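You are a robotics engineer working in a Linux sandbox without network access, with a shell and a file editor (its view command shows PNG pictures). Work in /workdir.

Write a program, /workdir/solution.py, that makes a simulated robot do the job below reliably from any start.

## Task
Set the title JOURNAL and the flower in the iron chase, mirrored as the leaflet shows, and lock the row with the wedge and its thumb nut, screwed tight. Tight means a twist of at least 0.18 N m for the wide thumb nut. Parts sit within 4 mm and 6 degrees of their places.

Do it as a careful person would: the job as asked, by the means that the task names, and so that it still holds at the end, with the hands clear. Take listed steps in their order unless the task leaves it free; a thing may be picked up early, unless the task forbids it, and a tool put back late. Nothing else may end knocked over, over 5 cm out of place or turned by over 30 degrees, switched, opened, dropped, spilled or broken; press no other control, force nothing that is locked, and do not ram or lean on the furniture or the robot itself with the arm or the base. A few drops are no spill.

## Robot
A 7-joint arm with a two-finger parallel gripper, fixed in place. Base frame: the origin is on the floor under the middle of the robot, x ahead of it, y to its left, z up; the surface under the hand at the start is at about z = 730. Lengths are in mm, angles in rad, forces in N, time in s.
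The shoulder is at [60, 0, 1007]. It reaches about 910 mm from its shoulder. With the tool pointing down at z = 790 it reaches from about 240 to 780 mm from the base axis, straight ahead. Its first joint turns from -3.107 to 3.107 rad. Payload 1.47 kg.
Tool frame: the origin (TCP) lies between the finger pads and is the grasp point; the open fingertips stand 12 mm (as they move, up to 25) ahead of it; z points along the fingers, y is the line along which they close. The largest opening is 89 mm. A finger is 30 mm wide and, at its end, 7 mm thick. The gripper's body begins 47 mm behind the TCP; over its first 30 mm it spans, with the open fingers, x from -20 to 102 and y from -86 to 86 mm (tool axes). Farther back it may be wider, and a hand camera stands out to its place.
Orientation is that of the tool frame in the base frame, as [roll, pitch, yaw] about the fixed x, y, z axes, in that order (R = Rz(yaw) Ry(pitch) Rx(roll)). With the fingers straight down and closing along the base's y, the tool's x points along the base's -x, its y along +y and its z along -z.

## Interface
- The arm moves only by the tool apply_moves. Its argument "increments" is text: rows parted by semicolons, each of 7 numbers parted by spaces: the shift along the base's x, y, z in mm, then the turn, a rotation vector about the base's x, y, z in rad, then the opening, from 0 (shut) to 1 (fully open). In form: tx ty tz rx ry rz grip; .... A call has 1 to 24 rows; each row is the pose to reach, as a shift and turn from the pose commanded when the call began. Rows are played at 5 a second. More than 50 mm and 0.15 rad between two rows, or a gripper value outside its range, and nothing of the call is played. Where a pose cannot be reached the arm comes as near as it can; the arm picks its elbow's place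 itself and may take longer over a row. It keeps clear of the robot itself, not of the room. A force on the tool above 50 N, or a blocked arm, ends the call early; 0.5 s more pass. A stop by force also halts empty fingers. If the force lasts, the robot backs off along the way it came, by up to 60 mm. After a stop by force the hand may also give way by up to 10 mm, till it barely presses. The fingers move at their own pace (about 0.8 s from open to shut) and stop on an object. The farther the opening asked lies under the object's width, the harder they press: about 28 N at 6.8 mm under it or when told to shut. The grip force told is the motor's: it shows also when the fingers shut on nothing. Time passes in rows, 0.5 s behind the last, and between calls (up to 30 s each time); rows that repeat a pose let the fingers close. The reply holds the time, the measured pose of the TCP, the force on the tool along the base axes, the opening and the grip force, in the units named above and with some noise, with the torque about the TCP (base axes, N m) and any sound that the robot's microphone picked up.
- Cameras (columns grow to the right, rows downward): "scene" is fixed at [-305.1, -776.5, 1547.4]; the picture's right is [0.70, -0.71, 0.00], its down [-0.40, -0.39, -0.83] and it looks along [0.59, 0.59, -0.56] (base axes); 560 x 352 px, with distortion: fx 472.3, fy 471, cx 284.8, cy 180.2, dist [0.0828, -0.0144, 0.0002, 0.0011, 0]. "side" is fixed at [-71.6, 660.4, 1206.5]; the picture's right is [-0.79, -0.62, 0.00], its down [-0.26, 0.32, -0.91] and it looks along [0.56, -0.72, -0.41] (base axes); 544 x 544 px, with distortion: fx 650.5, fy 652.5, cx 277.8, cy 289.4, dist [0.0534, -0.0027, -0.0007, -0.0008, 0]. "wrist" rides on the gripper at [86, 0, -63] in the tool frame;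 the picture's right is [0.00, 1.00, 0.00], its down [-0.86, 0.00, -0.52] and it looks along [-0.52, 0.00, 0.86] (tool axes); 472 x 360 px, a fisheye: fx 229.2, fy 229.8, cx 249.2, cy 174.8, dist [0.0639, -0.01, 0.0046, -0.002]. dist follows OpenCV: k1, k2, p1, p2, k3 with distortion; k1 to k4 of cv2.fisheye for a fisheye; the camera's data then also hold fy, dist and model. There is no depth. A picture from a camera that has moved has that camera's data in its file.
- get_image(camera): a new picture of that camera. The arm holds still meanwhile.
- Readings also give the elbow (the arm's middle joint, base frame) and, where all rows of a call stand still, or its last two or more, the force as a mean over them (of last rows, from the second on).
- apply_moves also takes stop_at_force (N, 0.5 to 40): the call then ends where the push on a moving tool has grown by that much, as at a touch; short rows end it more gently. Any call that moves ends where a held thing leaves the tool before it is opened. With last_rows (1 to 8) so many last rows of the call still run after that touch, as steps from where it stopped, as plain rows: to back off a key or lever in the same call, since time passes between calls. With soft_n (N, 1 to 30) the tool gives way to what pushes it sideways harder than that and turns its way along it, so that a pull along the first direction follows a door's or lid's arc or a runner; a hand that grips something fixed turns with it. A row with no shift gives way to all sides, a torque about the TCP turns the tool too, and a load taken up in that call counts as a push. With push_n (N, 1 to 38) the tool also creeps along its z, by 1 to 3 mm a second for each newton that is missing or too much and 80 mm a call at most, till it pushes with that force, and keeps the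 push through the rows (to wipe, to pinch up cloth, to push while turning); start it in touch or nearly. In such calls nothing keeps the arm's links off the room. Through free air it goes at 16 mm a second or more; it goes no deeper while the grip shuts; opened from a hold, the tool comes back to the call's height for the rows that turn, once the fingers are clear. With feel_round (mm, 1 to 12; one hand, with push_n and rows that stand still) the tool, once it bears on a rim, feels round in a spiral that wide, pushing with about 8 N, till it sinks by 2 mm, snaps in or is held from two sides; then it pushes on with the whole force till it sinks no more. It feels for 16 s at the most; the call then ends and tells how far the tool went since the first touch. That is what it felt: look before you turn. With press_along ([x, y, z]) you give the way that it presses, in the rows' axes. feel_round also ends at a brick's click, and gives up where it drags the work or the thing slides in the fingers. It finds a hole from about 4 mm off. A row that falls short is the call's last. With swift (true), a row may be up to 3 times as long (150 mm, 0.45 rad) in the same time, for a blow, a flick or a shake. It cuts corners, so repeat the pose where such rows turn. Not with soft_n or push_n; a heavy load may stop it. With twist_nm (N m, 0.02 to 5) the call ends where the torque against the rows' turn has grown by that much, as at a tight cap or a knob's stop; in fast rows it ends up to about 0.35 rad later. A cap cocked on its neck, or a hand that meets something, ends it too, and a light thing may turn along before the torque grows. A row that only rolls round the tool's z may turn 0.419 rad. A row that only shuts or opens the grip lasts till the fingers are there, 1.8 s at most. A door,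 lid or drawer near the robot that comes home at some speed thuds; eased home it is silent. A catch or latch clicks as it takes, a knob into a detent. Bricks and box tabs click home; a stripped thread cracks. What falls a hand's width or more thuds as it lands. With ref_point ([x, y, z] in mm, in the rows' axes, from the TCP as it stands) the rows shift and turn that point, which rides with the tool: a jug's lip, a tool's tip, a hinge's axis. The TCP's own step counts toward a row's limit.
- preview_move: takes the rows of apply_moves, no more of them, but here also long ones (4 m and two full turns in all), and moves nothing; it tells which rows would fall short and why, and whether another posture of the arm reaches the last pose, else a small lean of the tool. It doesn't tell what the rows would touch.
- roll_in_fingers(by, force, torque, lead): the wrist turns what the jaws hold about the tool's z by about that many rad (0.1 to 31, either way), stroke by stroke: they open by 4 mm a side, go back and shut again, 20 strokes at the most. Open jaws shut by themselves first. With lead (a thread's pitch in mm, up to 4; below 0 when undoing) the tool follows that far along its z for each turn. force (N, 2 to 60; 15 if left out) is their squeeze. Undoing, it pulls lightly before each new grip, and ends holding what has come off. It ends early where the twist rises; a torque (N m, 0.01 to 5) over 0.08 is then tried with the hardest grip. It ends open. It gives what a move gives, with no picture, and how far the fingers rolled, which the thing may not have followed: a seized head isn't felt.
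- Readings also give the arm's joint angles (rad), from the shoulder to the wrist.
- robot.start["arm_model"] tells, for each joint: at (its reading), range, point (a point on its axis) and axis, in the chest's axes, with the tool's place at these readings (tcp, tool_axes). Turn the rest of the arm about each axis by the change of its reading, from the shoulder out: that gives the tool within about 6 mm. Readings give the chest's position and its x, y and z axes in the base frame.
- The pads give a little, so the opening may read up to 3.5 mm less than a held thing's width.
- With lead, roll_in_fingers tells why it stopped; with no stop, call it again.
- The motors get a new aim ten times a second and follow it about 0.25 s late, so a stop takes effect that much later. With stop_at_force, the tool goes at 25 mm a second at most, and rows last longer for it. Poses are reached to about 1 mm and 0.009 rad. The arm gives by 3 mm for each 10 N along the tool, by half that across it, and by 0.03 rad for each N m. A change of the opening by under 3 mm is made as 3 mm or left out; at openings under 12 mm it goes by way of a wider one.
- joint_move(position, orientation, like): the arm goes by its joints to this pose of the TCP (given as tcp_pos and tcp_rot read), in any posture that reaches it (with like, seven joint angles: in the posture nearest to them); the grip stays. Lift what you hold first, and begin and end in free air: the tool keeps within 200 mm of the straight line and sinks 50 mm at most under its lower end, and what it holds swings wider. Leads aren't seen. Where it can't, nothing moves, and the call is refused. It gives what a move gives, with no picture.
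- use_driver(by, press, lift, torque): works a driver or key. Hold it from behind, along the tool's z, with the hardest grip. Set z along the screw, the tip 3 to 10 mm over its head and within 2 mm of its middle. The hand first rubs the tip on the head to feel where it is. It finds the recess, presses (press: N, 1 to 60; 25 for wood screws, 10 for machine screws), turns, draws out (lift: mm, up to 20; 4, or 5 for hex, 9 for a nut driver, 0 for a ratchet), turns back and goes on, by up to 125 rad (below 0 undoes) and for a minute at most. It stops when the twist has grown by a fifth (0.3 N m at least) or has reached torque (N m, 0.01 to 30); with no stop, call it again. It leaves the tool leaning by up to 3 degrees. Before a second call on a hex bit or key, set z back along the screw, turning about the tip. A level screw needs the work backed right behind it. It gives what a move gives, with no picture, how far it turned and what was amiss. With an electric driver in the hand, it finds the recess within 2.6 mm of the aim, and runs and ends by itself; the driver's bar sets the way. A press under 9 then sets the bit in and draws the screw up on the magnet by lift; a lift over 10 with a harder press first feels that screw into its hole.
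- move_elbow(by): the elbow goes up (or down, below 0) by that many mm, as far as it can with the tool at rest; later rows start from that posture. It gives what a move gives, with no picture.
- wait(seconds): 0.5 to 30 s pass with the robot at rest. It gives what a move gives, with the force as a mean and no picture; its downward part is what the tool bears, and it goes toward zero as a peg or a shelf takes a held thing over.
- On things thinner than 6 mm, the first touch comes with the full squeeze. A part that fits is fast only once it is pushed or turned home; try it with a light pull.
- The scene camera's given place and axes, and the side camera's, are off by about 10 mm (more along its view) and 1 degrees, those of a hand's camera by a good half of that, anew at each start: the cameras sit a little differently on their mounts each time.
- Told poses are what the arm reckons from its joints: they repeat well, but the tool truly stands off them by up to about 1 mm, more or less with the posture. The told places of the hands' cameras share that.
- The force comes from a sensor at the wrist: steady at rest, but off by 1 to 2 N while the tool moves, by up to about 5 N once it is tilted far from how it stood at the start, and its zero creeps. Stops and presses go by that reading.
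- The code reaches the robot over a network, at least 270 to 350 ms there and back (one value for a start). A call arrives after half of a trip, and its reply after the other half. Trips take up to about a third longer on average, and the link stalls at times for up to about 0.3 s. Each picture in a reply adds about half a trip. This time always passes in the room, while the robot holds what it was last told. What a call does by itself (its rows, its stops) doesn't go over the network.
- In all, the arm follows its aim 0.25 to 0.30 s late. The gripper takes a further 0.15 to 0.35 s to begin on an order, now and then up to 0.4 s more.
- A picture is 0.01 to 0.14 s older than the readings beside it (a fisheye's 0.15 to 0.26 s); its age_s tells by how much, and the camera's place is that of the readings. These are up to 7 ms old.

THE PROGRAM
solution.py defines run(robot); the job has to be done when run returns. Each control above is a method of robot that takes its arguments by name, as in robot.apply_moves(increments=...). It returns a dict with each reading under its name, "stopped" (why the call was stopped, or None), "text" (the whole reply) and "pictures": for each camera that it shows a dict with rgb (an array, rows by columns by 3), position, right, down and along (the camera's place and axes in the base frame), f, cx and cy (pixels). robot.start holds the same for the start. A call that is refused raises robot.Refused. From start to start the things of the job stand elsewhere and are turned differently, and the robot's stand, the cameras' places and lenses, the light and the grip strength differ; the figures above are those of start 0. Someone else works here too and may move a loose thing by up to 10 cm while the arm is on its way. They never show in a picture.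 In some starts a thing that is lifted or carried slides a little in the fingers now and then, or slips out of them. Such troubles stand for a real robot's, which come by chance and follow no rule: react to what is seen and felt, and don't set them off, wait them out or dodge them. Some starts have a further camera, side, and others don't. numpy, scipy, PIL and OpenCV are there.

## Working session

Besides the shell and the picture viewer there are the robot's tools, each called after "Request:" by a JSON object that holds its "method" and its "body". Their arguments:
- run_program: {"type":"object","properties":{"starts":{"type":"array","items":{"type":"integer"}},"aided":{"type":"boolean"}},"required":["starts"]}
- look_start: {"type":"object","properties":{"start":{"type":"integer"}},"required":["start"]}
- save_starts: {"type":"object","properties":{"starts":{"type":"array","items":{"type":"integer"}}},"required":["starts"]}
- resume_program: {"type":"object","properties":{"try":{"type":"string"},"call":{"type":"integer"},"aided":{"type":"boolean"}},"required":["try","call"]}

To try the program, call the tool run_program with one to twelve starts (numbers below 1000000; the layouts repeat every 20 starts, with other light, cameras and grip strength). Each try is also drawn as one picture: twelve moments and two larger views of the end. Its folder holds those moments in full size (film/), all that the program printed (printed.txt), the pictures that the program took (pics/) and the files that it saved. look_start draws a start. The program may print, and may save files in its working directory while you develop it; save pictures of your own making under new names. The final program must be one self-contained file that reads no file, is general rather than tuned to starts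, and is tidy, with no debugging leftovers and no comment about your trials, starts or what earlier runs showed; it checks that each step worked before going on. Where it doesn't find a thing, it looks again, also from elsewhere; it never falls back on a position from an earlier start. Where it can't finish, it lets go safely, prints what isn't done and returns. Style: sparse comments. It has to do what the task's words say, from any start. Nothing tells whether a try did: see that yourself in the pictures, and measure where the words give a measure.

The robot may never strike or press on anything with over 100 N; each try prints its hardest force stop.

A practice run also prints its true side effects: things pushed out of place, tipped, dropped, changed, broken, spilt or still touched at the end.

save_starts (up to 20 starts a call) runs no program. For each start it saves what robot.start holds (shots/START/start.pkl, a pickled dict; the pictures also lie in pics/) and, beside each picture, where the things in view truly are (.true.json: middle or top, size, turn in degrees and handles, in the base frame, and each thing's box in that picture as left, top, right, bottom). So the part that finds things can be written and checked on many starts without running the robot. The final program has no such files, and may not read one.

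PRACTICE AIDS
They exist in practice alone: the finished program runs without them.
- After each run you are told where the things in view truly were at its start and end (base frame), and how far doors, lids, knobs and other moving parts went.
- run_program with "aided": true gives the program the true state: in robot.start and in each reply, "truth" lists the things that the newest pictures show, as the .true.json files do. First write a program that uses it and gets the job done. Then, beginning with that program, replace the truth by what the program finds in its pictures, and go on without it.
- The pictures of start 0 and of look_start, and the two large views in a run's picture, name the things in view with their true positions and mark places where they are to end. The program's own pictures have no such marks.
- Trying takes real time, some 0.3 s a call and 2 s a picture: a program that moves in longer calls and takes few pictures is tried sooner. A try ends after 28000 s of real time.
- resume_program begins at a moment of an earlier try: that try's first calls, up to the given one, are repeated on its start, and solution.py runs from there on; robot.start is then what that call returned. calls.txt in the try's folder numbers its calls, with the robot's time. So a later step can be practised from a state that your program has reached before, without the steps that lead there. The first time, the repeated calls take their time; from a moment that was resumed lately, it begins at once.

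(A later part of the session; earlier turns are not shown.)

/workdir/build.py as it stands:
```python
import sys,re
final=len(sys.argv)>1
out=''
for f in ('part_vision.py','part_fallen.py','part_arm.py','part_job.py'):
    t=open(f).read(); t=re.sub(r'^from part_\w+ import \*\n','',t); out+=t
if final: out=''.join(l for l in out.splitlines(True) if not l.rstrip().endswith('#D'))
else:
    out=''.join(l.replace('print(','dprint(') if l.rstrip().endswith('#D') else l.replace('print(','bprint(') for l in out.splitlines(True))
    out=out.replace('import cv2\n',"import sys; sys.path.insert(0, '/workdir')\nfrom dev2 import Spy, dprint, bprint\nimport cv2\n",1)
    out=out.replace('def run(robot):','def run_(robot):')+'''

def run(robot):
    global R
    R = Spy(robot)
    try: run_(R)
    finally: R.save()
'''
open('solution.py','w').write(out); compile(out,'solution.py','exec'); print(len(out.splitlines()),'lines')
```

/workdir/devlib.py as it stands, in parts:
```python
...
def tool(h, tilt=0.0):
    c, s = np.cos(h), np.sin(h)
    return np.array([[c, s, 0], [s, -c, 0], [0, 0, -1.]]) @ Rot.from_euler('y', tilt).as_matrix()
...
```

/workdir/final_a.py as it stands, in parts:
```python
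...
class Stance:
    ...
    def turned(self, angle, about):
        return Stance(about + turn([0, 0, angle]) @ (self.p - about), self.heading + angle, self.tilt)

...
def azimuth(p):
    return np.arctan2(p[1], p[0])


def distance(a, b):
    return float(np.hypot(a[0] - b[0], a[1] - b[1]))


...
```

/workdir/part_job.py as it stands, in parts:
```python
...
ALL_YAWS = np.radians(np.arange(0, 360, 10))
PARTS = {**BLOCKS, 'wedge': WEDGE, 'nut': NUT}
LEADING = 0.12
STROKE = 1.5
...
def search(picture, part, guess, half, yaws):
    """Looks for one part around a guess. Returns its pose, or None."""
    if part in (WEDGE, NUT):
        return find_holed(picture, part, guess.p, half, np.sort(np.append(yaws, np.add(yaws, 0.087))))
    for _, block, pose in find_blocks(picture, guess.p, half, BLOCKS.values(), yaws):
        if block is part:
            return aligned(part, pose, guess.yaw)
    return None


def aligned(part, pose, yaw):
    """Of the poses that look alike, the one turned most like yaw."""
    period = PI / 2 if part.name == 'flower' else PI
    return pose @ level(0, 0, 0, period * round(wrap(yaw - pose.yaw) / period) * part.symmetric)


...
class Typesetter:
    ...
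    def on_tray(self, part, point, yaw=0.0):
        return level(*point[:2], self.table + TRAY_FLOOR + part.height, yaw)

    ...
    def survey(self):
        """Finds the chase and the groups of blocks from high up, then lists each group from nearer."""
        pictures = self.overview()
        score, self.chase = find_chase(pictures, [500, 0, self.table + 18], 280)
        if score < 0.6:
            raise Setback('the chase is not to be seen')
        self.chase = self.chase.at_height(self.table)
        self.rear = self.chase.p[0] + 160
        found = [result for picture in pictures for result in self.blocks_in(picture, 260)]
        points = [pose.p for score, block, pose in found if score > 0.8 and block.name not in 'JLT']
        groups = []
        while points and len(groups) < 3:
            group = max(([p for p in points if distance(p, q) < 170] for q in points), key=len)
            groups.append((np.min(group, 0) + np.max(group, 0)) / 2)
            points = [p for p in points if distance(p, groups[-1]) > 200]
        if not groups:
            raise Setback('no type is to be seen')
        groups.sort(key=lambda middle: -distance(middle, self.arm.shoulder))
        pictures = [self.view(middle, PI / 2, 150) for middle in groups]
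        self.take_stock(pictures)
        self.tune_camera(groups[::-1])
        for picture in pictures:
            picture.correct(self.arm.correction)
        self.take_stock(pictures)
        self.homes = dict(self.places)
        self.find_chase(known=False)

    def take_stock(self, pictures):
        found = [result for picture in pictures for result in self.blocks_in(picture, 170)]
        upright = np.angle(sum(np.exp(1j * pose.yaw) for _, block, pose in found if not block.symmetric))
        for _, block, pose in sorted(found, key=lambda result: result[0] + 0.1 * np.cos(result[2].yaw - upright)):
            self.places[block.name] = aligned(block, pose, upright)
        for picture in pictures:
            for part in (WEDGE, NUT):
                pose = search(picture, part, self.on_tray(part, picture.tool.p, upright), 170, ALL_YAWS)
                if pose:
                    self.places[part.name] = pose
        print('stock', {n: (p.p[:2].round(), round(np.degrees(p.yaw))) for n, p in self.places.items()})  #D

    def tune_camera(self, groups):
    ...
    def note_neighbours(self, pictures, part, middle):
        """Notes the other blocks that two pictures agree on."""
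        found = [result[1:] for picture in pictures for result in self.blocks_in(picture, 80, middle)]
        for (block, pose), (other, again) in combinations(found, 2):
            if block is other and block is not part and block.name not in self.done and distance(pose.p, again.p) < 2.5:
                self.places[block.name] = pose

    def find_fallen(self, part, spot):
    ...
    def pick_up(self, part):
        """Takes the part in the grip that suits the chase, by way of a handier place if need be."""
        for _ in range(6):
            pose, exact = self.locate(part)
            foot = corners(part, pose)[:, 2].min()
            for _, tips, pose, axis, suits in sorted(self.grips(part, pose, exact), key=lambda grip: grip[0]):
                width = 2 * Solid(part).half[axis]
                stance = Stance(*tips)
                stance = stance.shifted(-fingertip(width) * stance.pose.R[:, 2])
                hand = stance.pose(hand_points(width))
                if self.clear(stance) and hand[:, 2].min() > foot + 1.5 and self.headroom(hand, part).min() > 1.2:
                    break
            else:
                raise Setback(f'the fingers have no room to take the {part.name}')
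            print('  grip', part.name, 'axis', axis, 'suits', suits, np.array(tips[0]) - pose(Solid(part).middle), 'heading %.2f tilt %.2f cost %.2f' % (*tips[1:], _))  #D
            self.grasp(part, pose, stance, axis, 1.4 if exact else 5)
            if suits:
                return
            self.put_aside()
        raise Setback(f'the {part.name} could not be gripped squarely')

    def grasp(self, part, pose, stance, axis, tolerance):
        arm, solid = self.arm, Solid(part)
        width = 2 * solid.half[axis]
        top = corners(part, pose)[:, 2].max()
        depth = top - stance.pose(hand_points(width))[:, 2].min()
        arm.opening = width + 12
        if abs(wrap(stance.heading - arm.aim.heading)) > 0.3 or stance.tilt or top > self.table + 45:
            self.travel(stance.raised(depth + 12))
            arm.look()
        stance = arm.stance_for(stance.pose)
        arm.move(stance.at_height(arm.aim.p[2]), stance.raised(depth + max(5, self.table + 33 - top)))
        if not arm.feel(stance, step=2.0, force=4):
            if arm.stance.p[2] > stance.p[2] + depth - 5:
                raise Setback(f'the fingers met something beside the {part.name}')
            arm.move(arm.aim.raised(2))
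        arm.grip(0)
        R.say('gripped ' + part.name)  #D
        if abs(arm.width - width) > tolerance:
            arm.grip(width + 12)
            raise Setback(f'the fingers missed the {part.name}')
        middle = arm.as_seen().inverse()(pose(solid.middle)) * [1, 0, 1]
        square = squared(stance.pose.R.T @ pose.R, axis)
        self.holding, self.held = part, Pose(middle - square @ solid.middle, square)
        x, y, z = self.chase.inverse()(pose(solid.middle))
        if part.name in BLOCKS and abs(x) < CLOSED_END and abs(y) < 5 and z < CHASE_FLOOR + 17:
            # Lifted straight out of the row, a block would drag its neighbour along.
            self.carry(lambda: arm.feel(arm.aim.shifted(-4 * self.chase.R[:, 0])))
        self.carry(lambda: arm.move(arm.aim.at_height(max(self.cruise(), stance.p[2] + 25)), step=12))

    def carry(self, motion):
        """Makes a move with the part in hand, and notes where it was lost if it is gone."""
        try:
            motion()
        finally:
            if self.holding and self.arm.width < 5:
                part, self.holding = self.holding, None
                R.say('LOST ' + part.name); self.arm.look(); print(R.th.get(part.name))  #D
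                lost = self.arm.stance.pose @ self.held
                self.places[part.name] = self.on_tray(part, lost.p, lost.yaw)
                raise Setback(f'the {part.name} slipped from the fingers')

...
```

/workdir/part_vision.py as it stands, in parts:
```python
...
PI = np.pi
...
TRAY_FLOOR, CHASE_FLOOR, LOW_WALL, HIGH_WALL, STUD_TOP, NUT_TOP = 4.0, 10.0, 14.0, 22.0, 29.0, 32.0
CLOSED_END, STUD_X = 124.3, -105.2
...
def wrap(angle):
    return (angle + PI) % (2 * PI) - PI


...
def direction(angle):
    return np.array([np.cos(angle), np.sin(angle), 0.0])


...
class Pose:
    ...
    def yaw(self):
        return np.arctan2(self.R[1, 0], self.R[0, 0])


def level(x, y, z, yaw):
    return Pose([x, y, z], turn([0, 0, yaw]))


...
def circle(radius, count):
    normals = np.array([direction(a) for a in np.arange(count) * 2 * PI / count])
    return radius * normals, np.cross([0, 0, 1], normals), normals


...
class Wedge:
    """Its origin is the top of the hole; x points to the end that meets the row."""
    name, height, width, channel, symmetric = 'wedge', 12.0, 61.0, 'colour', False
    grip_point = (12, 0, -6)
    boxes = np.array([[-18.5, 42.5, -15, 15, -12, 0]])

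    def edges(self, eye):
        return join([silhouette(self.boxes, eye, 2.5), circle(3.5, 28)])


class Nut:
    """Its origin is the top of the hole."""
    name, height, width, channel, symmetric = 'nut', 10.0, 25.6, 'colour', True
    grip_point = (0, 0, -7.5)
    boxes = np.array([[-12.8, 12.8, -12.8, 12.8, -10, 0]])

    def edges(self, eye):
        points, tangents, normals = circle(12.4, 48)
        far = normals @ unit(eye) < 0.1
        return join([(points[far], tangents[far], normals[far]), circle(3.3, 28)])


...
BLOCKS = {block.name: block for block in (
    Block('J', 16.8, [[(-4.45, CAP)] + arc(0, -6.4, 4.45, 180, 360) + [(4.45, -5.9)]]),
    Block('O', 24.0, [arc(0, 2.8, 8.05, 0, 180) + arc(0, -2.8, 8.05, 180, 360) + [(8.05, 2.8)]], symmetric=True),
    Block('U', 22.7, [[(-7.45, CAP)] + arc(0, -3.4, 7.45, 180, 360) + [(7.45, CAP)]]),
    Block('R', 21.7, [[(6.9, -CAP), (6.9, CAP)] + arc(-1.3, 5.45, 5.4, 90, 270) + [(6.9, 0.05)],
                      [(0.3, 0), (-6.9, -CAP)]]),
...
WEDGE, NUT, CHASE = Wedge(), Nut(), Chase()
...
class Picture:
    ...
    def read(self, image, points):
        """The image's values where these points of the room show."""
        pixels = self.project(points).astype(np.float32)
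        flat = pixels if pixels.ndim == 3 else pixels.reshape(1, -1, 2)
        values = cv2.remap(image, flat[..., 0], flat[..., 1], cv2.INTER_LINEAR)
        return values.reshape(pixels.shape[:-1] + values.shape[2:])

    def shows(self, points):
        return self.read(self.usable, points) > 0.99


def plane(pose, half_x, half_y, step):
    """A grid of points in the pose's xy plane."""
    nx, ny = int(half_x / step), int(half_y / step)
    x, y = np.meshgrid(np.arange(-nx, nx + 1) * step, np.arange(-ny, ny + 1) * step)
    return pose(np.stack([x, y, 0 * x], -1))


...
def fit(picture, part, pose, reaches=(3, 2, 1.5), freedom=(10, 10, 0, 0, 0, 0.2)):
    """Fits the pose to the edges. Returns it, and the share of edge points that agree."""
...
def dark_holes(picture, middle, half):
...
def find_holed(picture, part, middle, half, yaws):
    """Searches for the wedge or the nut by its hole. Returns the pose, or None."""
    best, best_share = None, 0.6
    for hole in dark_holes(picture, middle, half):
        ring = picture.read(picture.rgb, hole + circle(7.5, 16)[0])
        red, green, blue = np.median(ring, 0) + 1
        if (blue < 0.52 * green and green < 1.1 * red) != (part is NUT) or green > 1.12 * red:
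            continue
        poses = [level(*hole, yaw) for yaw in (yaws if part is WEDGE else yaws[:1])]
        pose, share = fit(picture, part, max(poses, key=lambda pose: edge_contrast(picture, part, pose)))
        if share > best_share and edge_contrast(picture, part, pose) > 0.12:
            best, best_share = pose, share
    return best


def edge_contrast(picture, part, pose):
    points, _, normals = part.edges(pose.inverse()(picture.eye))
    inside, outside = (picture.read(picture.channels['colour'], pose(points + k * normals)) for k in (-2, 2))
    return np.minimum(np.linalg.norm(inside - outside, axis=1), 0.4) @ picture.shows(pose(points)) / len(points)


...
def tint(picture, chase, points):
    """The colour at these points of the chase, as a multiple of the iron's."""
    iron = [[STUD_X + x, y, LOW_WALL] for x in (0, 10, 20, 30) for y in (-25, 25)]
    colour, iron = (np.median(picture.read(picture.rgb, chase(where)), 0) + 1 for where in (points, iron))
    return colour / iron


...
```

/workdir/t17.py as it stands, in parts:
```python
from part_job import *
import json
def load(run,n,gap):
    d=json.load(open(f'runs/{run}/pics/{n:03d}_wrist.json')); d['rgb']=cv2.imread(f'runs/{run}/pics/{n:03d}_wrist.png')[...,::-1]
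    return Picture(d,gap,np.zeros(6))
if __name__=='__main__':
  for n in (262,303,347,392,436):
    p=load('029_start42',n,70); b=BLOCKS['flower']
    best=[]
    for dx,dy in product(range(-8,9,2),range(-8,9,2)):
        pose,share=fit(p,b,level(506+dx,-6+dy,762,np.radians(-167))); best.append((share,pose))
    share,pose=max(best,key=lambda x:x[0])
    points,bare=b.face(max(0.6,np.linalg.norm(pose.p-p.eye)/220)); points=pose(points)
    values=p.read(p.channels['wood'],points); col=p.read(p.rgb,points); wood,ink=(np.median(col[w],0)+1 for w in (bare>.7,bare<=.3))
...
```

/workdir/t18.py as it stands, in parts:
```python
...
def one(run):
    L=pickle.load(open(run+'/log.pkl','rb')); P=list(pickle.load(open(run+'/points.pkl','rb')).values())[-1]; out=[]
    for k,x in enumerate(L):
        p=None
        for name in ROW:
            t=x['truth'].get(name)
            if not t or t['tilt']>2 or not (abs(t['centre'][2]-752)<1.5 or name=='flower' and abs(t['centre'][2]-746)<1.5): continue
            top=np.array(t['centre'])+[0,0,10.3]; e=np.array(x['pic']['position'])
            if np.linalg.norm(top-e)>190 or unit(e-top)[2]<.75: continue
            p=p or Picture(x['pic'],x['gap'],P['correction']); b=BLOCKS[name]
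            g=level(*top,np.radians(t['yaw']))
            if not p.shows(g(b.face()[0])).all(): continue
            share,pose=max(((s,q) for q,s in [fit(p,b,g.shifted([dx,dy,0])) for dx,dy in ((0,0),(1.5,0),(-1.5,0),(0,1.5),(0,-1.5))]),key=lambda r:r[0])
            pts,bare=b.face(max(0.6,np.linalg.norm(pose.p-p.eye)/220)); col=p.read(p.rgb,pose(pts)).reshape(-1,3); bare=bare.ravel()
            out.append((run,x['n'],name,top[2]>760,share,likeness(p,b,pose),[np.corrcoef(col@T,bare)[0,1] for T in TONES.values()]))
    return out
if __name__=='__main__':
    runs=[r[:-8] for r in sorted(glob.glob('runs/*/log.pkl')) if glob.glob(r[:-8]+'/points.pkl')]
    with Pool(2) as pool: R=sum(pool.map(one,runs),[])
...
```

```bash
cd /workdir && python3 - <<'EOF'
def rep(a,b):
    global s
    assert s.count(a)==1,(s.count(a),a)
    s=s.replace(a,b)
s=open('part_job.py').read()
rep("return aligned(part, pose, guess.yaw)","return aligned(part, pose, guess)")
rep('''def aligned(part, pose, yaw):
    """Of the poses that look alike, the one turned most like yaw."""
    period = PI / 2 if part.name == 'flower' else PI
    return pose @ level(0, 0, 0, period * round(wrap(yaw - pose.yaw) / period) * part.symmetric)
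''','''def aligned(part, pose, model):
    """Of the poses that look alike, the one turned most like the model."""
    count = 4 if part is FLOWER else 1 + part.symmetric
    poses = [pose @ level(0, 0, 0, 2 * PI * k / count) for k in range(count)]
    return max(poses, key=lambda turned: np.trace(model.R.T @ turned.R))
''')
rep("PARTS = {**BLOCKS, 'wedge': WEDGE, 'nut': NUT}\n","PARTS, FLOWER = {**BLOCKS, 'wedge': WEDGE, 'nut': NUT}, BLOCKS['flower']\n")
rep("aligned(block, pose, upright)","aligned(block, pose, level(0, 0, 0, upright))")
rep("""distance(pose.p, again.p) < 2.5:
                self.places[block.name] = pose
""","""distance(pose.p, again.p) < 2.5:
                self.places[block.name] = aligned(block, pose, self.places.get(block.name, pose))
""")
rep("""                self.places[part.name] = pose
                return pose, exact
""","""                self.places[part.name] = aligned(part, pose, known)
                return self.places[part.name], exact
""")
rep("""            if suits:
                return
""","""            if suits and abs(self.held.R[1, 1]) > 0.9:
                return
""")
rep("""        if abs(arm.width - width) > tolerance:
""","""        if part is FLOWER and axis < 2 and abs(arm.width - 2 * solid.half[1 - axis]) < 0.9:
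            # The flower looks the same after a quarter turn, but its body is not square.
            pose, axis = pose @ level(0, 0, 0, PI / 2), 1 - axis
        elif abs(arm.width - width) > tolerance:
""")
rep("""        try:
            motion()
        finally:""","""        start = self.arm.stance.p
        try:
            motion()
        finally:""")
rep("""                self.places[part.name] = self.on_tray(part, lost.p, lost.yaw)
""","""                back = min(35, distance(start, lost.p)) * direction(azimuth(start - lost.p))
                self.places[part.name] = self.on_tray(part, lost.p + back, lost.yaw)
""")
open('part_job.py','w').write(s)
EOF
python3 build.py; python3 smoke.py 028_start27 200 2>&1 | tail -12; grep -h "lower\|wedge left\|nut top" runs/031*/trace.txt | awk '{print $1,$2,$3,$4}' | grep -v "^lower 0 left -\?0" | tr '\n' ';'; echo; grep -h "  row" runs/031*/trace.txt | awk '{print $3,$4}' | tr -d '[' | sort -n | awk '{print $1}' | tr '\n' ' '
```

```text
1482 lines
The row is set and locked.
stock {'O': (array([509., 300.]),;stock {'O': (array([508., 301.]),;lower 0 left 2.2;== STEP flower n;seen flower [440.49 283.53;grip flower axis 1;212 gripped flower t;214 LOST flower t;{'name': 'flower ornament block',;flower: the flower slipped;fallen flower 0.40 [460.15;fallen flower 0.41 [460.02;fallen flower 0.37 [646.06;fallen flower 0.56 [469.71;fallen flower 0.61 [469.77;grip flower axis 0;299 gripped flower t;aside flower up 1;seen flower [ 526.52;grip flower axis 1;314 gripped flower t;flower: the fingers missed;seen flower [ 526.72;grip flower axis 1;328 gripped flower t;flower: the fingers missed;seen flower [ 527.53;grip flower axis 1;342 gripped flower t;flower: the fingers missed;seen flower [ 527.65;grip flower axis 1;356 gripped flower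 t;flower: the fingers missed;seen flower [ 527.23;grip flower axis 1;370 gripped flower t;flower: the fingers missed;seen flower [ 527.46;grip flower axis 1;384 gripped flower t;flower: the fingers missed;Not done: flower, wedge,;stock {'O': (array([493., 283.]),;lower 0 left 1.5;lower 0 left 1.1;== STEP flower n;seen flower [509.23 295.36;grip flower axis 1;328 gripped flower t;flower: the fingers missed;seen flower [509.38 295.65;grip flower axis 1;339 gripped flower t;flower: the fingers missed;seen flower [509.03 295.75;grip flower axis 1;354 gripped flower t;flower: the fingers missed;seen flower [508.58 295.95;grip flower axis 1;369 gripped flower t;flower: the fingers missed;seen flower [508.65 295.57;grip flower axis 1;384 gripped flower t;flower: the fingers missed;seen flower [508.73 294.97;grip flower axis 1;399 gripped flower t;flower: the fingers missed;seen flower [508.67 294.78;grip flower axis 1;414 gripped flower t;flower: the fingers missed;Not done: flower, wedge,;stock {'J': (array([ 468.,;stock {'J': (array([ 466.,;== STEP flower n;seen flower [342.9 252.32;grip flower axis 1;214 gripped flower t;held flower [-0. 0.;pushed flower True short;row flower [0.61 0.09;wedge left 0.5 [;nut top -1.2 True;proof flower [0.69 0.14];stock {'L': (array([568., 296.]),;stock {'L': (array([564., 290.]),;lower 0 left -1.2;lower 0 left 1.5;== STEP flower n;seen flower [575.96 174.99;grip flower axis 1;216 gripped flower t;held flower [-0. -0.;pushed flower True short;row flower [-0.45 0.23;lower 0 left 3.5;wedge left 3.5 [-1.1;wedge left -0.1 [;nut top 0.5 True;proof flower [0.03 0.25];stock {'L': (array([455., 326.]),;stock {'L': (array([458., 323.]),;== STEP flower n;seen flower [479.48 208.43;grip flower axis 1;213 gripped flower t;held flower [-0. -0.;pushed flower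 True short;row flower [-0.45 0.37;wedge left -0.2 [-0.6;nut top 0.8 True;proof flower [-0.19 0.35];stock {'O': (array([600., 300.]),;stock {'O': (array([594., 295.]),;== STEP flower n;seen flower [524.42 302.94;grip flower axis 1;215 gripped flower t;held flower [ 0.;pushed flower True short;row flower [-0.17 0.24;lower 0 left 18.7;lower 1 left 7.8;wedge left 7.8 [-0.2;wedge left 0.0 [-0.5;nut top -0.4 True;proof flower [0.01 0.19];stock {'J': (array([ 542.,;stock {'J': (array([ 537.,;== STEP flower n;seen flower [433.82 228.38;grip flower axis 1;200 gripped flower t;held flower [ 0.;pushed flower True short;row flower [0.91 0.4;wedge left 0.0 [;nut top 0.1 True;proof flower [1.19 0.26];stock {'T': (array([ 507.,;stock {'T': (array([ 505.,;lower 0 left -1.0;== STEP flower n;seen flower [411.2 94.37;grip flower axis 1;214 gripped flower t;held flower [-0. 0.;pushed flower True short;row flower [-0.34 0.22;lower 0 left 5.0;wedge left 5.0 [;wedge left 0.8 [-2.2;nut top -1.3 True;proof flower [0.09 0.23];
-1.28 -1.2 -0.88 -0.54 -0.45 -0.45 -0.42 -0.41 -0.38 -0.38 -0.34 -0.3 -0.28 -0.27 -0.22 -0.21 -0.2 -0.2 -0.17 -0.17 -0.17 -0.12 -0.11 -0.1 -0.08 -0.08 -0.07 -0.07 -0.06 -0.05 -0.04 -0.03 -0.01 -0.01 -0.01 0.02 0.05 0.07 0.12 0.14 0.14 0.17 0.17 0.22 0.26 0.28 0.29 0.29 0.32 0.33 0.33 0.35 0.42 0.48 0.5 0.51 0.51 0.54 0.61 0.79 0.91 0.91 1.03 1.69 
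```

```bash
cd /workdir && python3 - <<'EOF'
import glob,json
F=sorted(glob.glob('runs/029_start43/pics/*_wrist.json'))
for k,f in enumerate(F[48:75]): d=json.load(open(f)); print(f[-14:-11],d['position'],end='; ')
EOF
sed -n '222,262p' runs/029_start43/calls.txt | awk '{printf "%s %s %s; ",$1,$2,substr($4,1,3)}'
```

```text
266 [471.4, -69.8, 908.3]; 269 [456.4, -298.8, 894.1]; 271 [536.7, -247.7, 880.5]; 273 [376.6, -247.9, 880.3]; 276 [376.0, -410.5, 881.1]; 278 [535.5, -410.3, 880.2]; 282 [456.2, -243.2, 962.9]; 284 [488.4, 111.9, 963.1]; 287 [462.5, -124.9, 893.7]; 290 [488.8, 415.4, 962.4]; 292 [396.6, 437.7, 893.9]; 294 [415.4, 494.8, 874.1]; 302 [457.8, -151.3, 874.2]; 321 [410.8, -228.2, 893.4]; 323 [411.9, -290.1, 874.7]; 329 [458.0, -150.7, 874.3]; 340 [464.9, -108.6, 906.6]; 343 [392.1, -249.7, 891.5]; 345 [471.9, -199.6, 880.3]; 347 [312.1, -200.0, 879.8]; 350 [311.7, -362.2, 880.6]; 352 [472.2, -362.1, 880.5]; 364 [411.9, -216.4, 892.0]; 366 [412.2, -278.9, 874.1]; 374 [394.4, -37.4, 874.5]; 384 [466.7, -107.6, 907.6]; 387 [394.5, -36.8, 874.8]; 222 509.8 app; 223 512.6 app; 224 513.9 app; 225 515.5 app; 226 517.2 app; 227 517.6 get; 228 523.9 app; 229 525.6 app; 230 526.1 get; 231 528.2 app; 232 528.5 get; 233 530.8 app; 234 531.2 get; 235 537.1 app; 236 538.5 app; 237 538.9 get; 238 541.1 app; 239 541.5 get; 240 553.0 app; 241 554.5 app; 242 554.8 get; 243 558.2 app; 244 558.5 get; 245 565.0 app; 246 566.6 app; 247 567.0 get; 248 573.4 app; 249 574.8 app; 250 575.1 get; 251 577.5 app; 252 577.9 get; 253 579.6 app; 254 580.0 get; 255 581.7 app; 256 585.2 app; 257 587.1 app; 258 589.0 app; 259 594.7 app; 260 595.8 app; 261 596.1 get; 262 597.7 app; 
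```

```bash
cd /workdir && python3 - <<'EOF'
import cv2,numpy as np
ims=[]
for n in (266,269,282,292,294,302,321,323,329,340,343,345,364,366,374,384):
    im=cv2.imread(f'runs/029_start43/pics/{n:03d}_wrist.png'); im=(255*(im/255.)**0.75).astype(np.uint8); im=cv2.resize(im,None,fx=.8,fy=.8); cv2.putText(im,str(n),(4,16),0,.55,(0,255,255),2); ims.append(im)
cv2.imwrite('v/a.png',np.vstack([np.hstack(ims[i:i+4]) for i in range(0,16,4)]))
EOF
```

```text
(no output)
```

View /workdir/v/a.png

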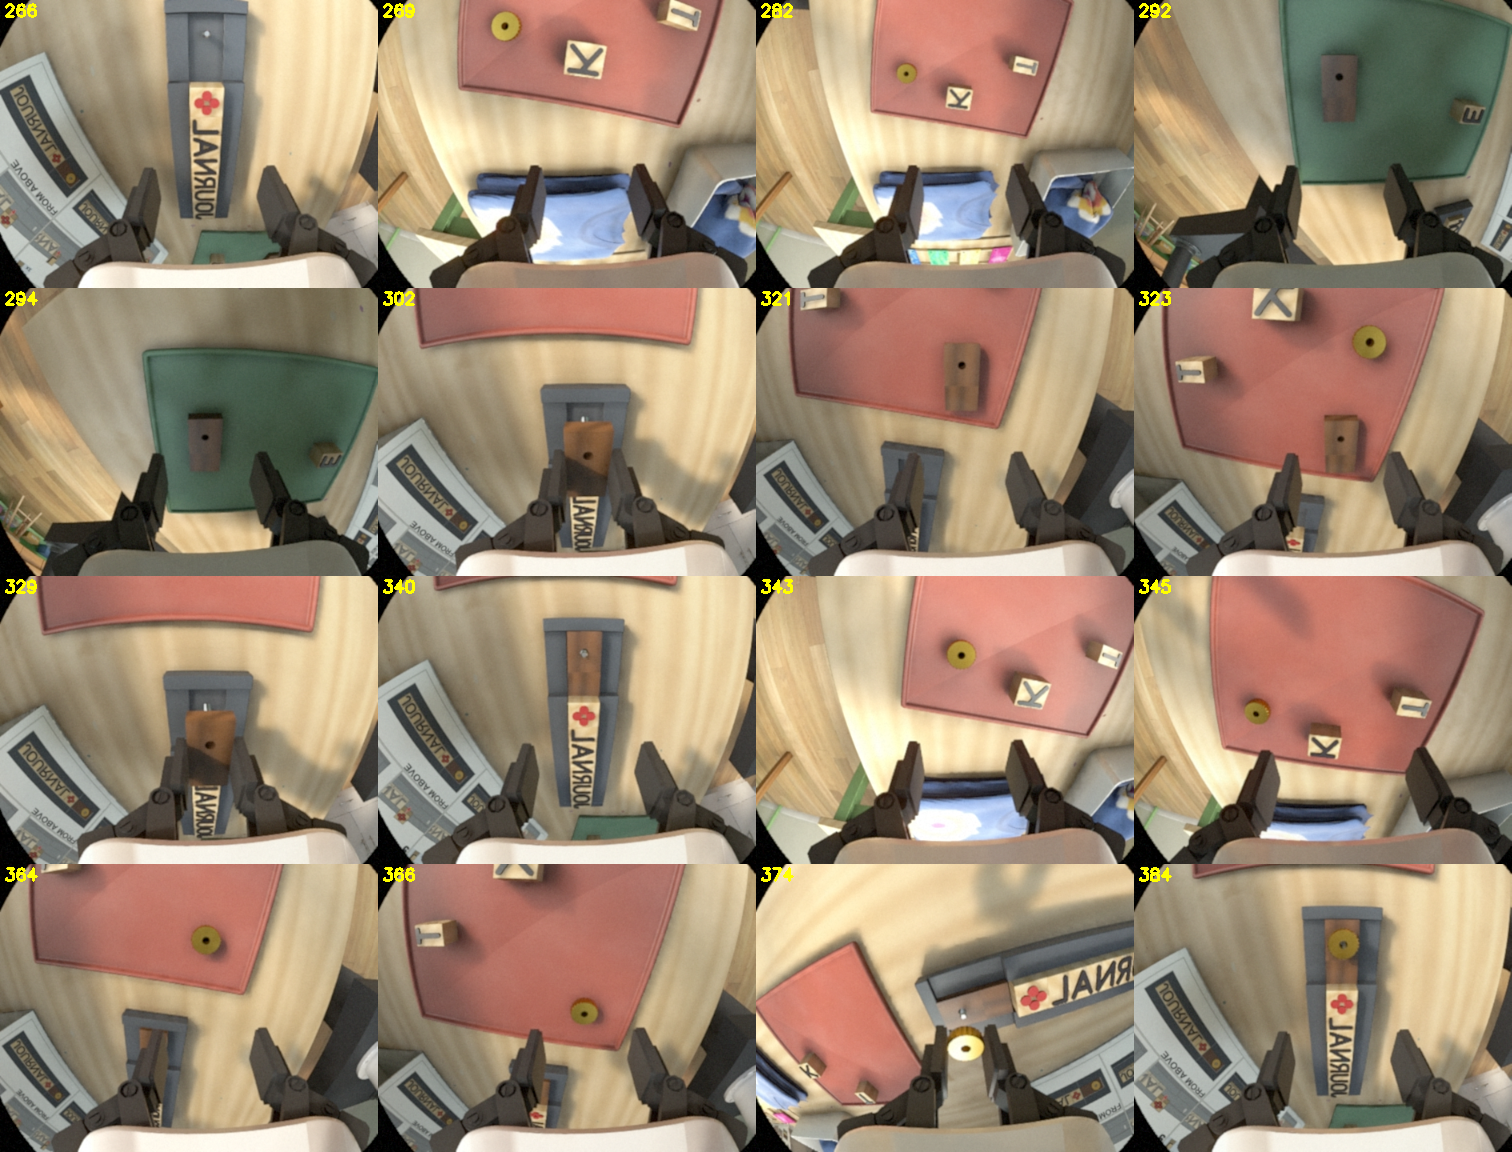

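```bash
cd /workdir && cat > t19.py <<'EOF'
from t17 import *
def dbg(picture, part, middle, half, yaws):
    for hole in dark_holes(picture, middle, half):
        ring = picture.read(picture.rgb, hole + circle(7.5, 16)[0]); red, green, blue = np.median(ring, 0) + 1
        poses = [level(*hole, yaw) for yaw in (yaws if part is WEDGE else yaws[:1])]
        pose, share = fit(picture, part, max(poses, key=lambda pose: edge_contrast(picture, part, pose)))
        print('  ',part.name,hole.round(1),'rgb',np.round([red,green,blue]),'b/g %.2f g/r %.2f'%(blue/green,green/red),'share %.2f contrast %.2f'%(share,edge_contrast(picture,part,pose)))
for n in (343,364):
    p=load('029_start43',n,60); print(n); dbg(p,NUT,[391,-281,744] if n==343 else [411,-185,744],30,[0])
import glob
for f in sorted(glob.glob('runs/029_start43/pics/0[0-2]*_wrist.json'))[5:8]:
    n=int(f[-14:-11]); p=load('029_start43',n,89); print(n,p.eye); dbg(p,WEDGE,[*p.tool.p[:2],746],170,np.radians(np.arange(0,360,5)))
EOF
python3 t19.py
```

```text
343
   nut [ 396.6 -281.7  744. ] rgb [154. 123.  38.] b/g 0.31 g/r 0.80 share 0.59 contrast 0.40
   nut [ 385.4 -273.3  744. ] rgb [150.  91.  61.] b/g 0.67 g/r 0.61 share 0.37 contrast 0.24
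364
   nut [ 406.1 -186.4  744. ] rgb [113.  90.  28.] b/g 0.31 g/r 0.80 share 0.48 contrast 0.40
   nut [ 394.2 -178.   744. ] rgb [117.  74.  49.] b/g 0.66 g/r 0.64 share 0.47 contrast 0.26
16 [481.2 424.9 942.6]
   wedge [395.1 407.4 746. ] rgb [89. 86. 84.] b/g 0.98 g/r 0.96 share 0.66 contrast 0.37
   wedge [515.5 331.8 746. ] rgb [61. 59. 47.] b/g 0.80 g/r 0.96 share 0.48 contrast 0.30
   wedge [526.  328.3 746. ] rgb [42. 50. 38.] b/g 0.74 g/r 1.19 share 0.36 contrast 0.24
   wedge [414.  410.2 746. ] rgb [51. 71. 62.] b/g 0.87 g/r 1.39 share 0.28 contrast 0.19
   wedge [542.8 384.3 746. ] rgb [48. 51. 39.] b/g 0.77 g/r 1.06 share 0.46 contrast 0.23
   wedge [409.1 394.8 746. ] rgb [52. 71. 61.] b/g 0.86 g/r 1.37 share 0.28 contrast 0.19
   wedge [404.9 382.2 746. ] rgb [54. 71. 62.] b/g 0.88 g/r 1.30 share 0.31 contrast 0.20
   wedge [411.2 401.1 746. ] rgb [52. 70. 61.] b/g 0.87 g/r 1.35 share 0.22 contrast 0.20
   wedge [528.1 336.  746. ] rgb [55. 55. 40.] b/g 0.73 g/r 1.00 share 0.43 contrast 0.24
   wedge [507.8 343.  746. ] rgb [68. 63. 48.] b/g 0.76 g/r 0.93 share 0.54 contrast 0.22
   wedge [416.1 416.5 746. ] rgb [54. 74. 63.] b/g 0.85 g/r 1.38 share 0.29 contrast 0.21
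   wedge [496.6 271.6 746. ] rgb [45. 55. 43.] b/g 0.78 g/r 1.21 share 0.57 contrast 0.30
18 [ 483.5 -162.4  942.6]
   wedge [ 400.8 -278.5  746. ] rgb [123.  96.  30.] b/g 0.31 g/r 0.79 share 0.33 contrast 0.20
   wedge [ 491.1 -201.5  746. ] rgb [254. 229. 161.] b/g 0.70 g/r 0.90 share 0.37 contrast 0.25
   wedge [ 551.3 -272.2  746. ] rgb [187. 163. 119.] b/g 0.73 g/r 0.87 share 0.35 contrast 0.23
   wedge [ 533.1 -271.5  746. ] rgb [234. 194. 139.] b/g 0.72 g/r 0.83 share 0.38 contrast 0.25
   wedge [ 482.  -195.2  746. ] rgb [207. 182. 134.] b/g 0.74 g/r 0.88 share 0.37 contrast 0.27
   wedge [ 479.2 -205.   746. ] rgb [213. 192. 143.] b/g 0.75 g/r 0.90 share 0.20 contrast 0.24
   wedge [ 521.2 -327.5  746. ] rgb [177. 149. 114.] b/g 0.76 g/r 0.84 share 0.24 contrast 0.27
   wedge [ 419.7 -195.2  746. ] rgb [215. 182. 143.] b/g 0.79 g/r 0.85 share 0.24 contrast 0.22
   wedge [ 462.4 -321.9  746. ] rgb [148. 110.  90.] b/g 0.82 g/r 0.74 share 0.50 contrast 0.27
   wedge [ 538.7 -325.4  746. ] rgb [192. 155. 116.] b/g 0.75 g/r 0.81 share 0.32 contrast 0.25
   wedge [ 559.  -223.2  746. ] rgb [185. 154. 128.] b/g 0.83 g/r 0.84 share 0.36 contrast 0.28
   wedge [ 523.3 -324.   746. ] rgb [158. 132.  91.] b/g 0.69 g/r 0.84 share 0.32 contrast 0.26
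23 [ 487.1 -353.   942.8]
   wedge [ 391.3 -284.4  746. ] rgb [170. 149.  54.] b/g 0.37 g/r 0.88 share 0.37 contrast 0.21
   wedge [ 480.2 -196.2  746. ] rgb [196. 166. 115.] b/g 0.69 g/r 0.85 share 0.52 contrast 0.27
   wedge [ 546.7 -217.2  746. ] rgb [118.  97.  71.] b/g 0.73 g/r 0.82 share 0.33 contrast 0.28
   wedge [ 540.4 -266.9  746. ] rgb [137. 113.  82.] b/g 0.73 g/r 0.82 share 0.33 contrast 0.23
   wedge [ 471.1 -189.9  746. ] rgb [150. 112.  86.] b/g 0.77 g/r 0.74 share 0.35 contrast 0.26
   wedge [ 468.3 -199.7  746. ] rgb [153. 133.  98.] b/g 0.74 g/r 0.87 share 0.60 contrast 0.31
   wedge [ 400.4 -175.2  746. ] rgb [134.  82.  66.] b/g 0.80 g/r 0.61 share 0.42 contrast 0.25
   wedge [ 522.9 -266.2  746. ] rgb [196. 163. 115.] b/g 0.70 g/r 0.83 share 0.32 contrast 0.24
   wedge [ 549.5 -369.8  746. ] rgb [125.  75.  62.] b/g 0.83 g/r 0.60 share 0.41 contrast 0.19
   wedge [ 410.9 -190.6  746. ] rgb [176. 144.  99.] b/g 0.69 g/r 0.82 share 0.39 contrast 0.27
   wedge [ 532.7 -217.2  746. ] rgb [132. 108.  76.] b/g 0.70 g/r 0.82 share 0.45 contrast 0.28
   wedge [ 539.7 -199.7  746. ] rgb [73. 51. 41.] b/g 0.81 g/r 0.70 share 0.35 contrast 0.27
```

```bash
cd /workdir && cat > t20.py <<'EOF'
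from part_job import *
import pickle,glob,sys
from multiprocessing import Pool
def spread(p,pose):
    pts=plane(pose@Pose([12,0,0]),28,13,2.0).reshape(-1,3); pts=pts[np.linalg.norm(pts-pose.p,axis=1)>6]; pts=pts[p.shows(pts)]
    if len(pts)<20: return 9,9
    v=p.read(p.channels['colour'],pts); l=v.mean(1); c=v[:,0]-v[:,1]
    return np.ptp(np.percentile(l,[10,90])),np.ptp(np.percentile(c,[10,90]))
def one(run):
    L=pickle.load(open(run+'/log.pkl','rb')); P=list(pickle.load(open(run+'/points.pkl','rb')).values())[-1]; out=[]
    for k,x in enumerate(L):
        if not (k in (4,5,6) or 14<k<20): 
            if not any(n in x['truth'] and x['gap']>55 and x['truth'][n]['centre'][2]<742 and distance(x['truth'][n]['centre'],x['o']['tcp_pos'])<70 for n in ('wedge','nut')): continue
        p=Picture(x['pic'],x['gap'],P['correction'])
        for part in (WEDGE,NUT):
            t=x['truth'].get(part.name)
            if not t: continue
            c=np.array(t['centre'],float)
            if part is WEDGE: c-=12*direction(np.radians(t['yaw']))
            for hole in dark_holes(p,[*p.tool.p[:2],P['table']+4+part.height],130):
                red,green,blue=np.median(p.read(p.rgb,hole+circle(7.5,16)[0]),0)+1
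                true=distance(hole,c)<5
                colour=not((blue<0.52*green and green<1.1*red)!=(part is NUT) or green>1.12*red)
                if not colour and not true: continue
                poses=[level(*hole,yaw) for yaw in (np.radians(np.arange(0,360,5)) if part is WEDGE else [0])]
                pose,share=fit(p,part,max(poses,key=lambda q:edge_contrast(p,part,q)))
                out.append((run,x['n'],part.name,true,colour,share,edge_contrast(p,part,pose),*spread(p,pose),blue/green,green/red,np.linalg.norm(hole-p.eye),distance(pose.p,c)))
    return out
if __name__=='__main__':
    runs=[r[:-8] for r in sorted(glob.glob('runs/*/log.pkl')) if glob.glob(r[:-8]+'/points.pkl')]
    with Pool(2) as pool: R=sum(pool.map(one,runs),[])
    pickle.dump(R,open('t20.pkl','wb')); np.set_printoptions(precision=2,suppress=True,linewidth=200); print(len(runs))
    for name in ('wedge','nut'):
      for true in (True,False):
        r=np.array([x[4:] for x in R if x[2]==name and x[3]==true and (true or x[5]>.4)],float)
        print(name,true,len(r),'colour share contrast lspread cspread b/g g/r dist err')
        if len(r): print(np.percentile(r,[0,1,5,50,95,99,100],axis=0))
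EOF
time python3 t20.py
```

```text
30
wedge True 115 colour share contrast lspread cspread b/g g/r dist err
[[  1.     0.6    0.3    0.07   0.04   0.56   0.63 138.13   0.2 ]
 [  1.     0.6    0.3    0.08   0.04   0.59   0.65 140.36   0.21]
 [  1.     0.61   0.33   0.09   0.05   0.71   0.7  143.91   0.34]
 [  1.     0.72   0.37   0.16   0.07   0.87   0.84 177.32   1.18]
 [  1.     0.94   0.4    0.35   0.11   0.98   0.96 256.42   2.51]
 [  1.     1.     0.4    0.49   0.15   1.     0.98 352.68   3.69]
 [  1.     1.     0.4    0.52   0.18   1.01   0.98 370.87   4.23]]
wedge False 533 colour share contrast lspread cspread b/g g/r dist err
[[  1.     0.4    0.09   0.08   0.02   0.52   0.36 128.11  14.96]
 [  1.     0.4    0.14   0.15   0.03   0.62   0.49 140.73  21.67]
 [  1.     0.41   0.18   0.31   0.05   0.68   0.6  161.49 124.56]
 [  1.     0.45   0.25   0.71   0.36   0.81   0.89 234.89 505.31]
 [  1.     0.58   0.32   1.17   0.51   1.04   1.09 337.47 729.11]
 [  1.     0.65   0.35   1.33   0.89   1.14   1.11 381.56 830.77]
 [  1.     0.76   0.36   1.86   0.98   1.36   1.12 400.83 845.17]]
nut True 165 colour share contrast lspread cspread b/g g/r dist err
[[  0.     0.48   0.31   0.2    0.23   0.19   0.62 137.65   0.07]
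 [  0.64   0.49   0.33   0.22   0.23   0.2    0.66 140.92   0.22]
 [  1.     0.49   0.39   0.26   0.24   0.24   0.72 145.49   0.34]
 [  1.     0.72   0.4    0.41   0.32   0.33   0.8  203.64   1.09]
 [  1.     0.85   0.4    0.8    0.47   0.41   0.9  254.19   2.12]
 [  1.     0.94   0.4    1.23   0.51   0.49   0.96 295.39   2.87]
 [  1.     1.     0.4    1.53   0.53   0.65   0.99 359.67   4.24]]
nut False 7 colour share contrast lspread cspread b/g g/r dist err
[[  1.     0.46   0.28   0.35   0.18   0.27   0.58 153.15   5.  ]
 [  1.     0.47   0.28   0.36   0.18   0.28   0.58 155.87   5.09]
 [  1.     0.48   0.29   0.37   0.19   0.3    0.58 166.76   5.46]
 [  1.     0.61   0.35   0.44   0.23   0.38   0.7  228.71  14.48]
 [  1.     0.92   0.4    0.67   0.46   0.47   0.85 245.51 392.77]
 [  1.     0.98   0.4    0.74   0.47   0.49   0.87 247.11 522.04]
 [  1.     1.     0.4    0.75   0.47   0.5    0.87 247.51 554.35]]
real	1m15.120s
user	2m23.217s
sys	0m2.755s
```

```bash
cd /workdir && python3 - <<'EOF'
import pickle,numpy as np
np.set_printoptions(precision=2,suppress=True,linewidth=200)
R=pickle.load(open('t20.pkl','rb'))
T=np.array([x[5:9] for x in R if x[2]=='wedge' and x[3]]); F=np.array([x[5:9] for x in R if x[2]=='wedge' and not x[3] and x[-1]>25 and x[4]])
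for w in ([1,0,0,0],[1,2,0,0],[1,2,-.5,0],[1,2,0,-1],[1,2,-.3,-1],[1,3,-.3,-1],[1,4,-.3,-.5],[1,3,-.4,0]):
    print(w,np.sort(T@w)[:5],np.sort(F@w)[::-1][:8])
w=[1,3,-.4,0]
for x in sorted([x for x in R if x[2]=='wedge' and not x[3] and x[-1]>25 and x[4]],key=lambda x:-np.dot(x[5:9],w))[:5]: print(x[:2],np.array(x[5:]))
for x in R:
    if x[2]=='nut' and (not x[3] and x[5]>.3 or x[3] and not x[4]): print(x[:5],np.array(x[5:]))
EOF
```

```text
[1, 0, 0, 0] [0.6  0.6  0.6  0.6  0.61] [0.76 0.7  0.66 0.66 0.65 0.65 0.65 0.64]
[1, 2, 0, 0] [1.27 1.28 1.29 1.3  1.3 ] [1.27 1.26 1.26 1.26 1.25 1.25 1.22 1.21]
[1, 2, -0.5, 0] [1.18 1.2  1.21 1.21 1.22] [0.99 0.97 0.97 0.96 0.96 0.94 0.92 0.92]
[1, 2, 0, -1] [1.21 1.23 1.23 1.24 1.25] [1.2  1.15 1.12 1.1  1.09 1.09 1.08 1.07]
[1, 2, -0.3, -1] [1.15 1.18 1.19 1.19 1.19] [1.01 0.96 0.92 0.91 0.91 0.89 0.88 0.88]
[1, 3, -0.3, -1] [1.49 1.51 1.53 1.53 1.54] [1.34 1.32 1.24 1.22 1.19 1.18 1.18 1.16]
[1, 4, -0.3, -0.5] [1.85 1.86 1.89 1.9  1.91] [1.73 1.69 1.61 1.59 1.58 1.58 1.57 1.56]
[1, 3, -0.4, 0] [1.53 1.55 1.57 1.58 1.58] [1.38 1.33 1.32 1.31 1.3  1.29 1.27 1.26]
('runs/023_start8', 43) [  0.57   0.35   0.61   0.13   0.8    0.86 254.39 494.14]
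('runs/031_start50', 59) [  0.61   0.33   0.64   0.06   0.68   0.89 254.6  520.97]
('runs/023_start16', 40) [  0.66   0.29   0.55   0.37   1.     0.7  269.61 543.73]
('runs/021_start4', 12) [  0.63   0.28   0.4    0.33   0.84   1.08 247.2  171.82]
('runs/021_start14', 248) [  0.57   0.3    0.4    0.56   0.8    0.94 138.52  45.33]
('runs/021_start11', 38, 'nut', True, False) [  0.57   0.4    1.2    0.53   0.65   0.99 210.84   0.93]
('runs/021_start11', 87, 'nut', False, True) [  0.51   0.29   0.44   0.2    0.4    0.58 198.51  15.73]
('runs/021_start11', 260, 'nut', False, True) [  0.46   0.3    0.43   0.23   0.5    0.59 153.15  14.48]
('runs/021_start12', 14, 'nut', False, True) [  0.73   0.4    0.44   0.37   0.27   0.7  247.51  13.09]
('runs/021_start12', 17, 'nut', False, True) [  0.64   0.4    0.35   0.47   0.36   0.78 228.85   6.52]
('runs/021_start13', 17, 'nut', False, True) [  1.     0.4    0.46   0.44   0.36   0.87 228.71   5.  ]
('runs/021_start15', 61, 'nut', False, True) [  0.57   0.35   0.75   0.18   0.38   0.78 240.85 554.35]
('runs/023_start19', 39, 'nut', True, False) [  0.8    0.4    1.28   0.46   0.53   0.98 213.8    1.47]
('runs/023_start19', 83, 'nut', False, True) [  0.61   0.28   0.44   0.2    0.4    0.65 200.81  14.57]
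```

```bash
cd /workdir && python3 - <<'EOF'
def rep(a,b):
    global s
    assert s.count(a)==1,(s.count(a),a)
    s=s.replace(a,b)
s=open('part_vision.py').read()
rep("""    boxes = np.array([[-18.5, 42.5, -15, 15, -12, 0]])
""","""    boxes = np.array([[-18.5, 42.5, -15, 15, -12, 0]])
    top = np.array([[x, y, 0] for x in range(-16, 41, 4) for y in range(-12, 13, 4) if np.hypot(x, y) > 6])
""")
rep("""    boxes = np.array([[-12.8, 12.8, -12.8, 12.8, -10, 0]])
""","""    boxes = np.array([[-12.8, 12.8, -12.8, 12.8, -10, 0]])
    top = circle(8, 24)[0]
""")
a=s.index("    best, best_share = None, 0.6"); b=s.index("def edge_contrast")
s=s[:a]+'''    best, best_score = None, 1.05
    for hole in dark_holes(picture, middle, half):
        ring = picture.read(picture.rgb, hole + circle(7.5, 16)[0])
        red, green, blue = np.median(ring, 0) + 1
        if (blue < 0.52 * green and green < 1.1 * red) != (part is NUT) or green > 1.12 * red:
            continue
        poses = [level(*hole, yaw) for yaw in (yaws if part is WEDGE else yaws[:1])]
        pose, share = fit(picture, part, max(poses, key=lambda pose: edge_contrast(picture, part, pose)))
        mottle = np.ptp(np.percentile(picture.read(picture.channels['colour'], pose(part.top)).mean(1), (10, 90)))
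        score = share + 2 * edge_contrast(picture, part, pose) - mottle / 2
        if score > best_score:
            best, best_score = pose, score
    return best


'''+s[b:]
open('part_vision.py','w').write(s)
EOF
cat > t21.py <<'EOF'
from part_job import *
import pickle,glob,sys
from multiprocessing import Pool
def one(run):
    L=pickle.load(open(run+'/log.pkl','rb')); P=list(pickle.load(open(run+'/points.pkl','rb')).values())[-1]; out=[]
    for k,x in enumerate(L):
        if not (k in (4,5,6) or 14<k<18): 
            if not any(n in x['truth'] and x['gap']>55 and x['truth'][n]['centre'][2]<742 and distance(x['truth'][n]['centre'],x['o']['tcp_pos'])<70 for n in ('wedge','nut')): continue
        p=Picture(x['pic'],x['gap'],P['correction'])
        for part in (WEDGE,NUT):
            t=x['truth'].get(part.name)
            if not t or t['tilt']>5: continue
            c=np.array(t['centre'],float); c[2]=P['table']+4+part.height
            if part is WEDGE: c-=12*direction(np.radians(t['yaw']))
            vis=p.shows(level(*c,np.radians(t['yaw']))(part.top*1.3)).all() and abs(c-p.tool.p)[:2].max()<125 and t['centre'][2]<742
            pose=search(p,part,level(*p.tool.p[:2],c[2],0),130,ALL_YAWS)
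            r='none' if pose is None else 'ok' if distance(pose.p,c)<8 and (part is NUT or abs(wrap(pose.yaw-np.radians(t['yaw'])))<.1) else 'wrong'
            out.append((part.name,bool(vis),r,run,x['n'],round(float(np.linalg.norm(c-p.eye)))))
    return out
if __name__=='__main__':
    runs=[r[:-8] for r in sorted(glob.glob('runs/*/log.pkl')) if glob.glob(r[:-8]+'/points.pkl')]
    with Pool(2) as pool: R=sum(pool.map(one,runs),[])
    import collections; print(collections.Counter(x[:3] for x in R))
    for x in R:
        if x[2]=='wrong' or x[1] and x[2]=='none': print(x)
EOF
time python3 t21.py
```

```text
Counter({('wedge', False, 'none'): 225, ('nut', False, 'none'): 179, ('nut', True, 'ok'): 142, ('wedge', True, 'ok'): 108, ('nut', False, 'ok'): 19, ('wedge', False, 'ok'): 7, ('wedge', True, 'wrong'): 1, ('nut', True, 'wrong'): 1})
('wedge', True, 'wrong', 'runs/021_start12', 12, 243)
('nut', True, 'wrong', 'runs/021_start12', 14, 248)
real	1m13.665s
user	2m17.999s
sys	0m4.340s
```

```bash
cd /workdir && cat > margins.py <<'EOF'
from part_job import *
import pickle,glob,re,sys
np.set_printoptions(precision=2,suppress=True,linewidth=200)
runs=sorted(r for pat in sys.argv[1:] for r in glob.glob(f'runs/{pat}*') if glob.glob(r+'/points.pkl'))
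tr=[];seen=[];cal=[];W=[];N=[];noW=[];noN=[];ch=[];held=[]
for r in runs:
    lastcal=None
    for l in open(r+'/trace.txt'):
        f=lambda s:list(map(float,re.findall(r'-?\d+\.?\d*',s)))
        if l.startswith('  track'): v=f(l); tr.append((v[4],np.hypot(v[0],v[1]),abs(v[3]),r))
        if l.startswith('  seen'): v=f(l); seen.append((v[2]-4,l.split()[1],r))
        if l.startswith('cal'): v=f(l); lastcal=(v[0],v[-1])
        if l.startswith('chase'): ch.append(f(l)[0])
        if l.startswith('  held'): held.append(float(l.split('share')[1].split()[0]))
    if lastcal: cal.append(lastcal)
    L=pickle.load(open(r+'/log.pkl','rb')); PP=pickle.load(open(r+'/points.pkl','rb'))
    if 'nut' not in PP or 'last look' not in PP: continue
    P=PP['nut']; chase=Pose(*P['chase'])
    for x in L:
        if abs(x['gap']-70)<2 and PP['flower']['n']<x['n']<=PP['last look']['n'] and x['o']['tcp_pos'][2]<850:
            p=Picture(x['pic'],x['gap'],P['correction'])
            a=tint(p,chase,circle(5,8)[0]+[STUD_X+26,0,CHASE_FLOOR+WEDGE.height]); b=tint(p,chase,circle(8,12)[0]+[STUD_X,0,NUT_TOP+2])
            (W if x['n']>PP['wedge']['n'] else noW).append(round(float(a[0]/a[2]),2)); (N if x['n']>PP['nut']['n'] else noN).append(round(float(b[2]/b[1]),2))
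print(len(runs),'runs'); t=np.array([x[:3] for x in tr]); print('track share',np.percentile(t[:,0],[0,1,2,5,50]),'low',[(x[0],x[3][-7:]) for x in tr if x[0]<.82][:20])
z=np.array([x[0] for x in seen]); print('seen dz',np.percentile(z,[0,1,5,50,95,99,100]),[(round(x[0],1),x[1],x[2][-7:]) for x in seen if abs(x[0])>2.2])
print('cal',np.percentile(cal,[0,50,100],axis=0).T,'chase',np.percentile(ch,[0,5,50]),'held',np.percentile(held,[0,5,50]))
print('wedge',sorted(W)[:8],'none',sorted(noW)[-5:]); print('nut',sorted(N)[-8:],'none',sorted(noN)[:5])
EOF
python3 margins.py 021 022 023 028 031
```

```text
28 runs
track share [0.55 0.87 0.89 0.93 1.  ] low [(0.55, '_start2'), (0.64, '_start2'), (0.71, '_start2')]
seen dz [-4.32 -2.18 -1.19  0.12  1.03  1.52  6.54] [(-4.2, 'O', 'start27'), (-4.3, 'U', 'start27'), (6.5, 'N', 'start27'), (2.3, 'wedge', 'start27'), (-3.5, 'L', 'start42')]
cal [[20.   37.   44.  ]
 [ 0.1   0.13  0.18]] chase [0.62 0.65 0.86] held [0.21 0.38 0.65]
wedge [1.54, 1.56, 1.6, 1.63, 1.64, 1.65, 1.65, 1.66] none [1.04, 1.04, 1.04, 1.05, 1.06]
nut [0.68, 0.7, 0.71, 0.73, 0.77, 0.78, 0.79, 0.82] none [0.59, 0.63, 0.64, 0.66, 0.7]
```

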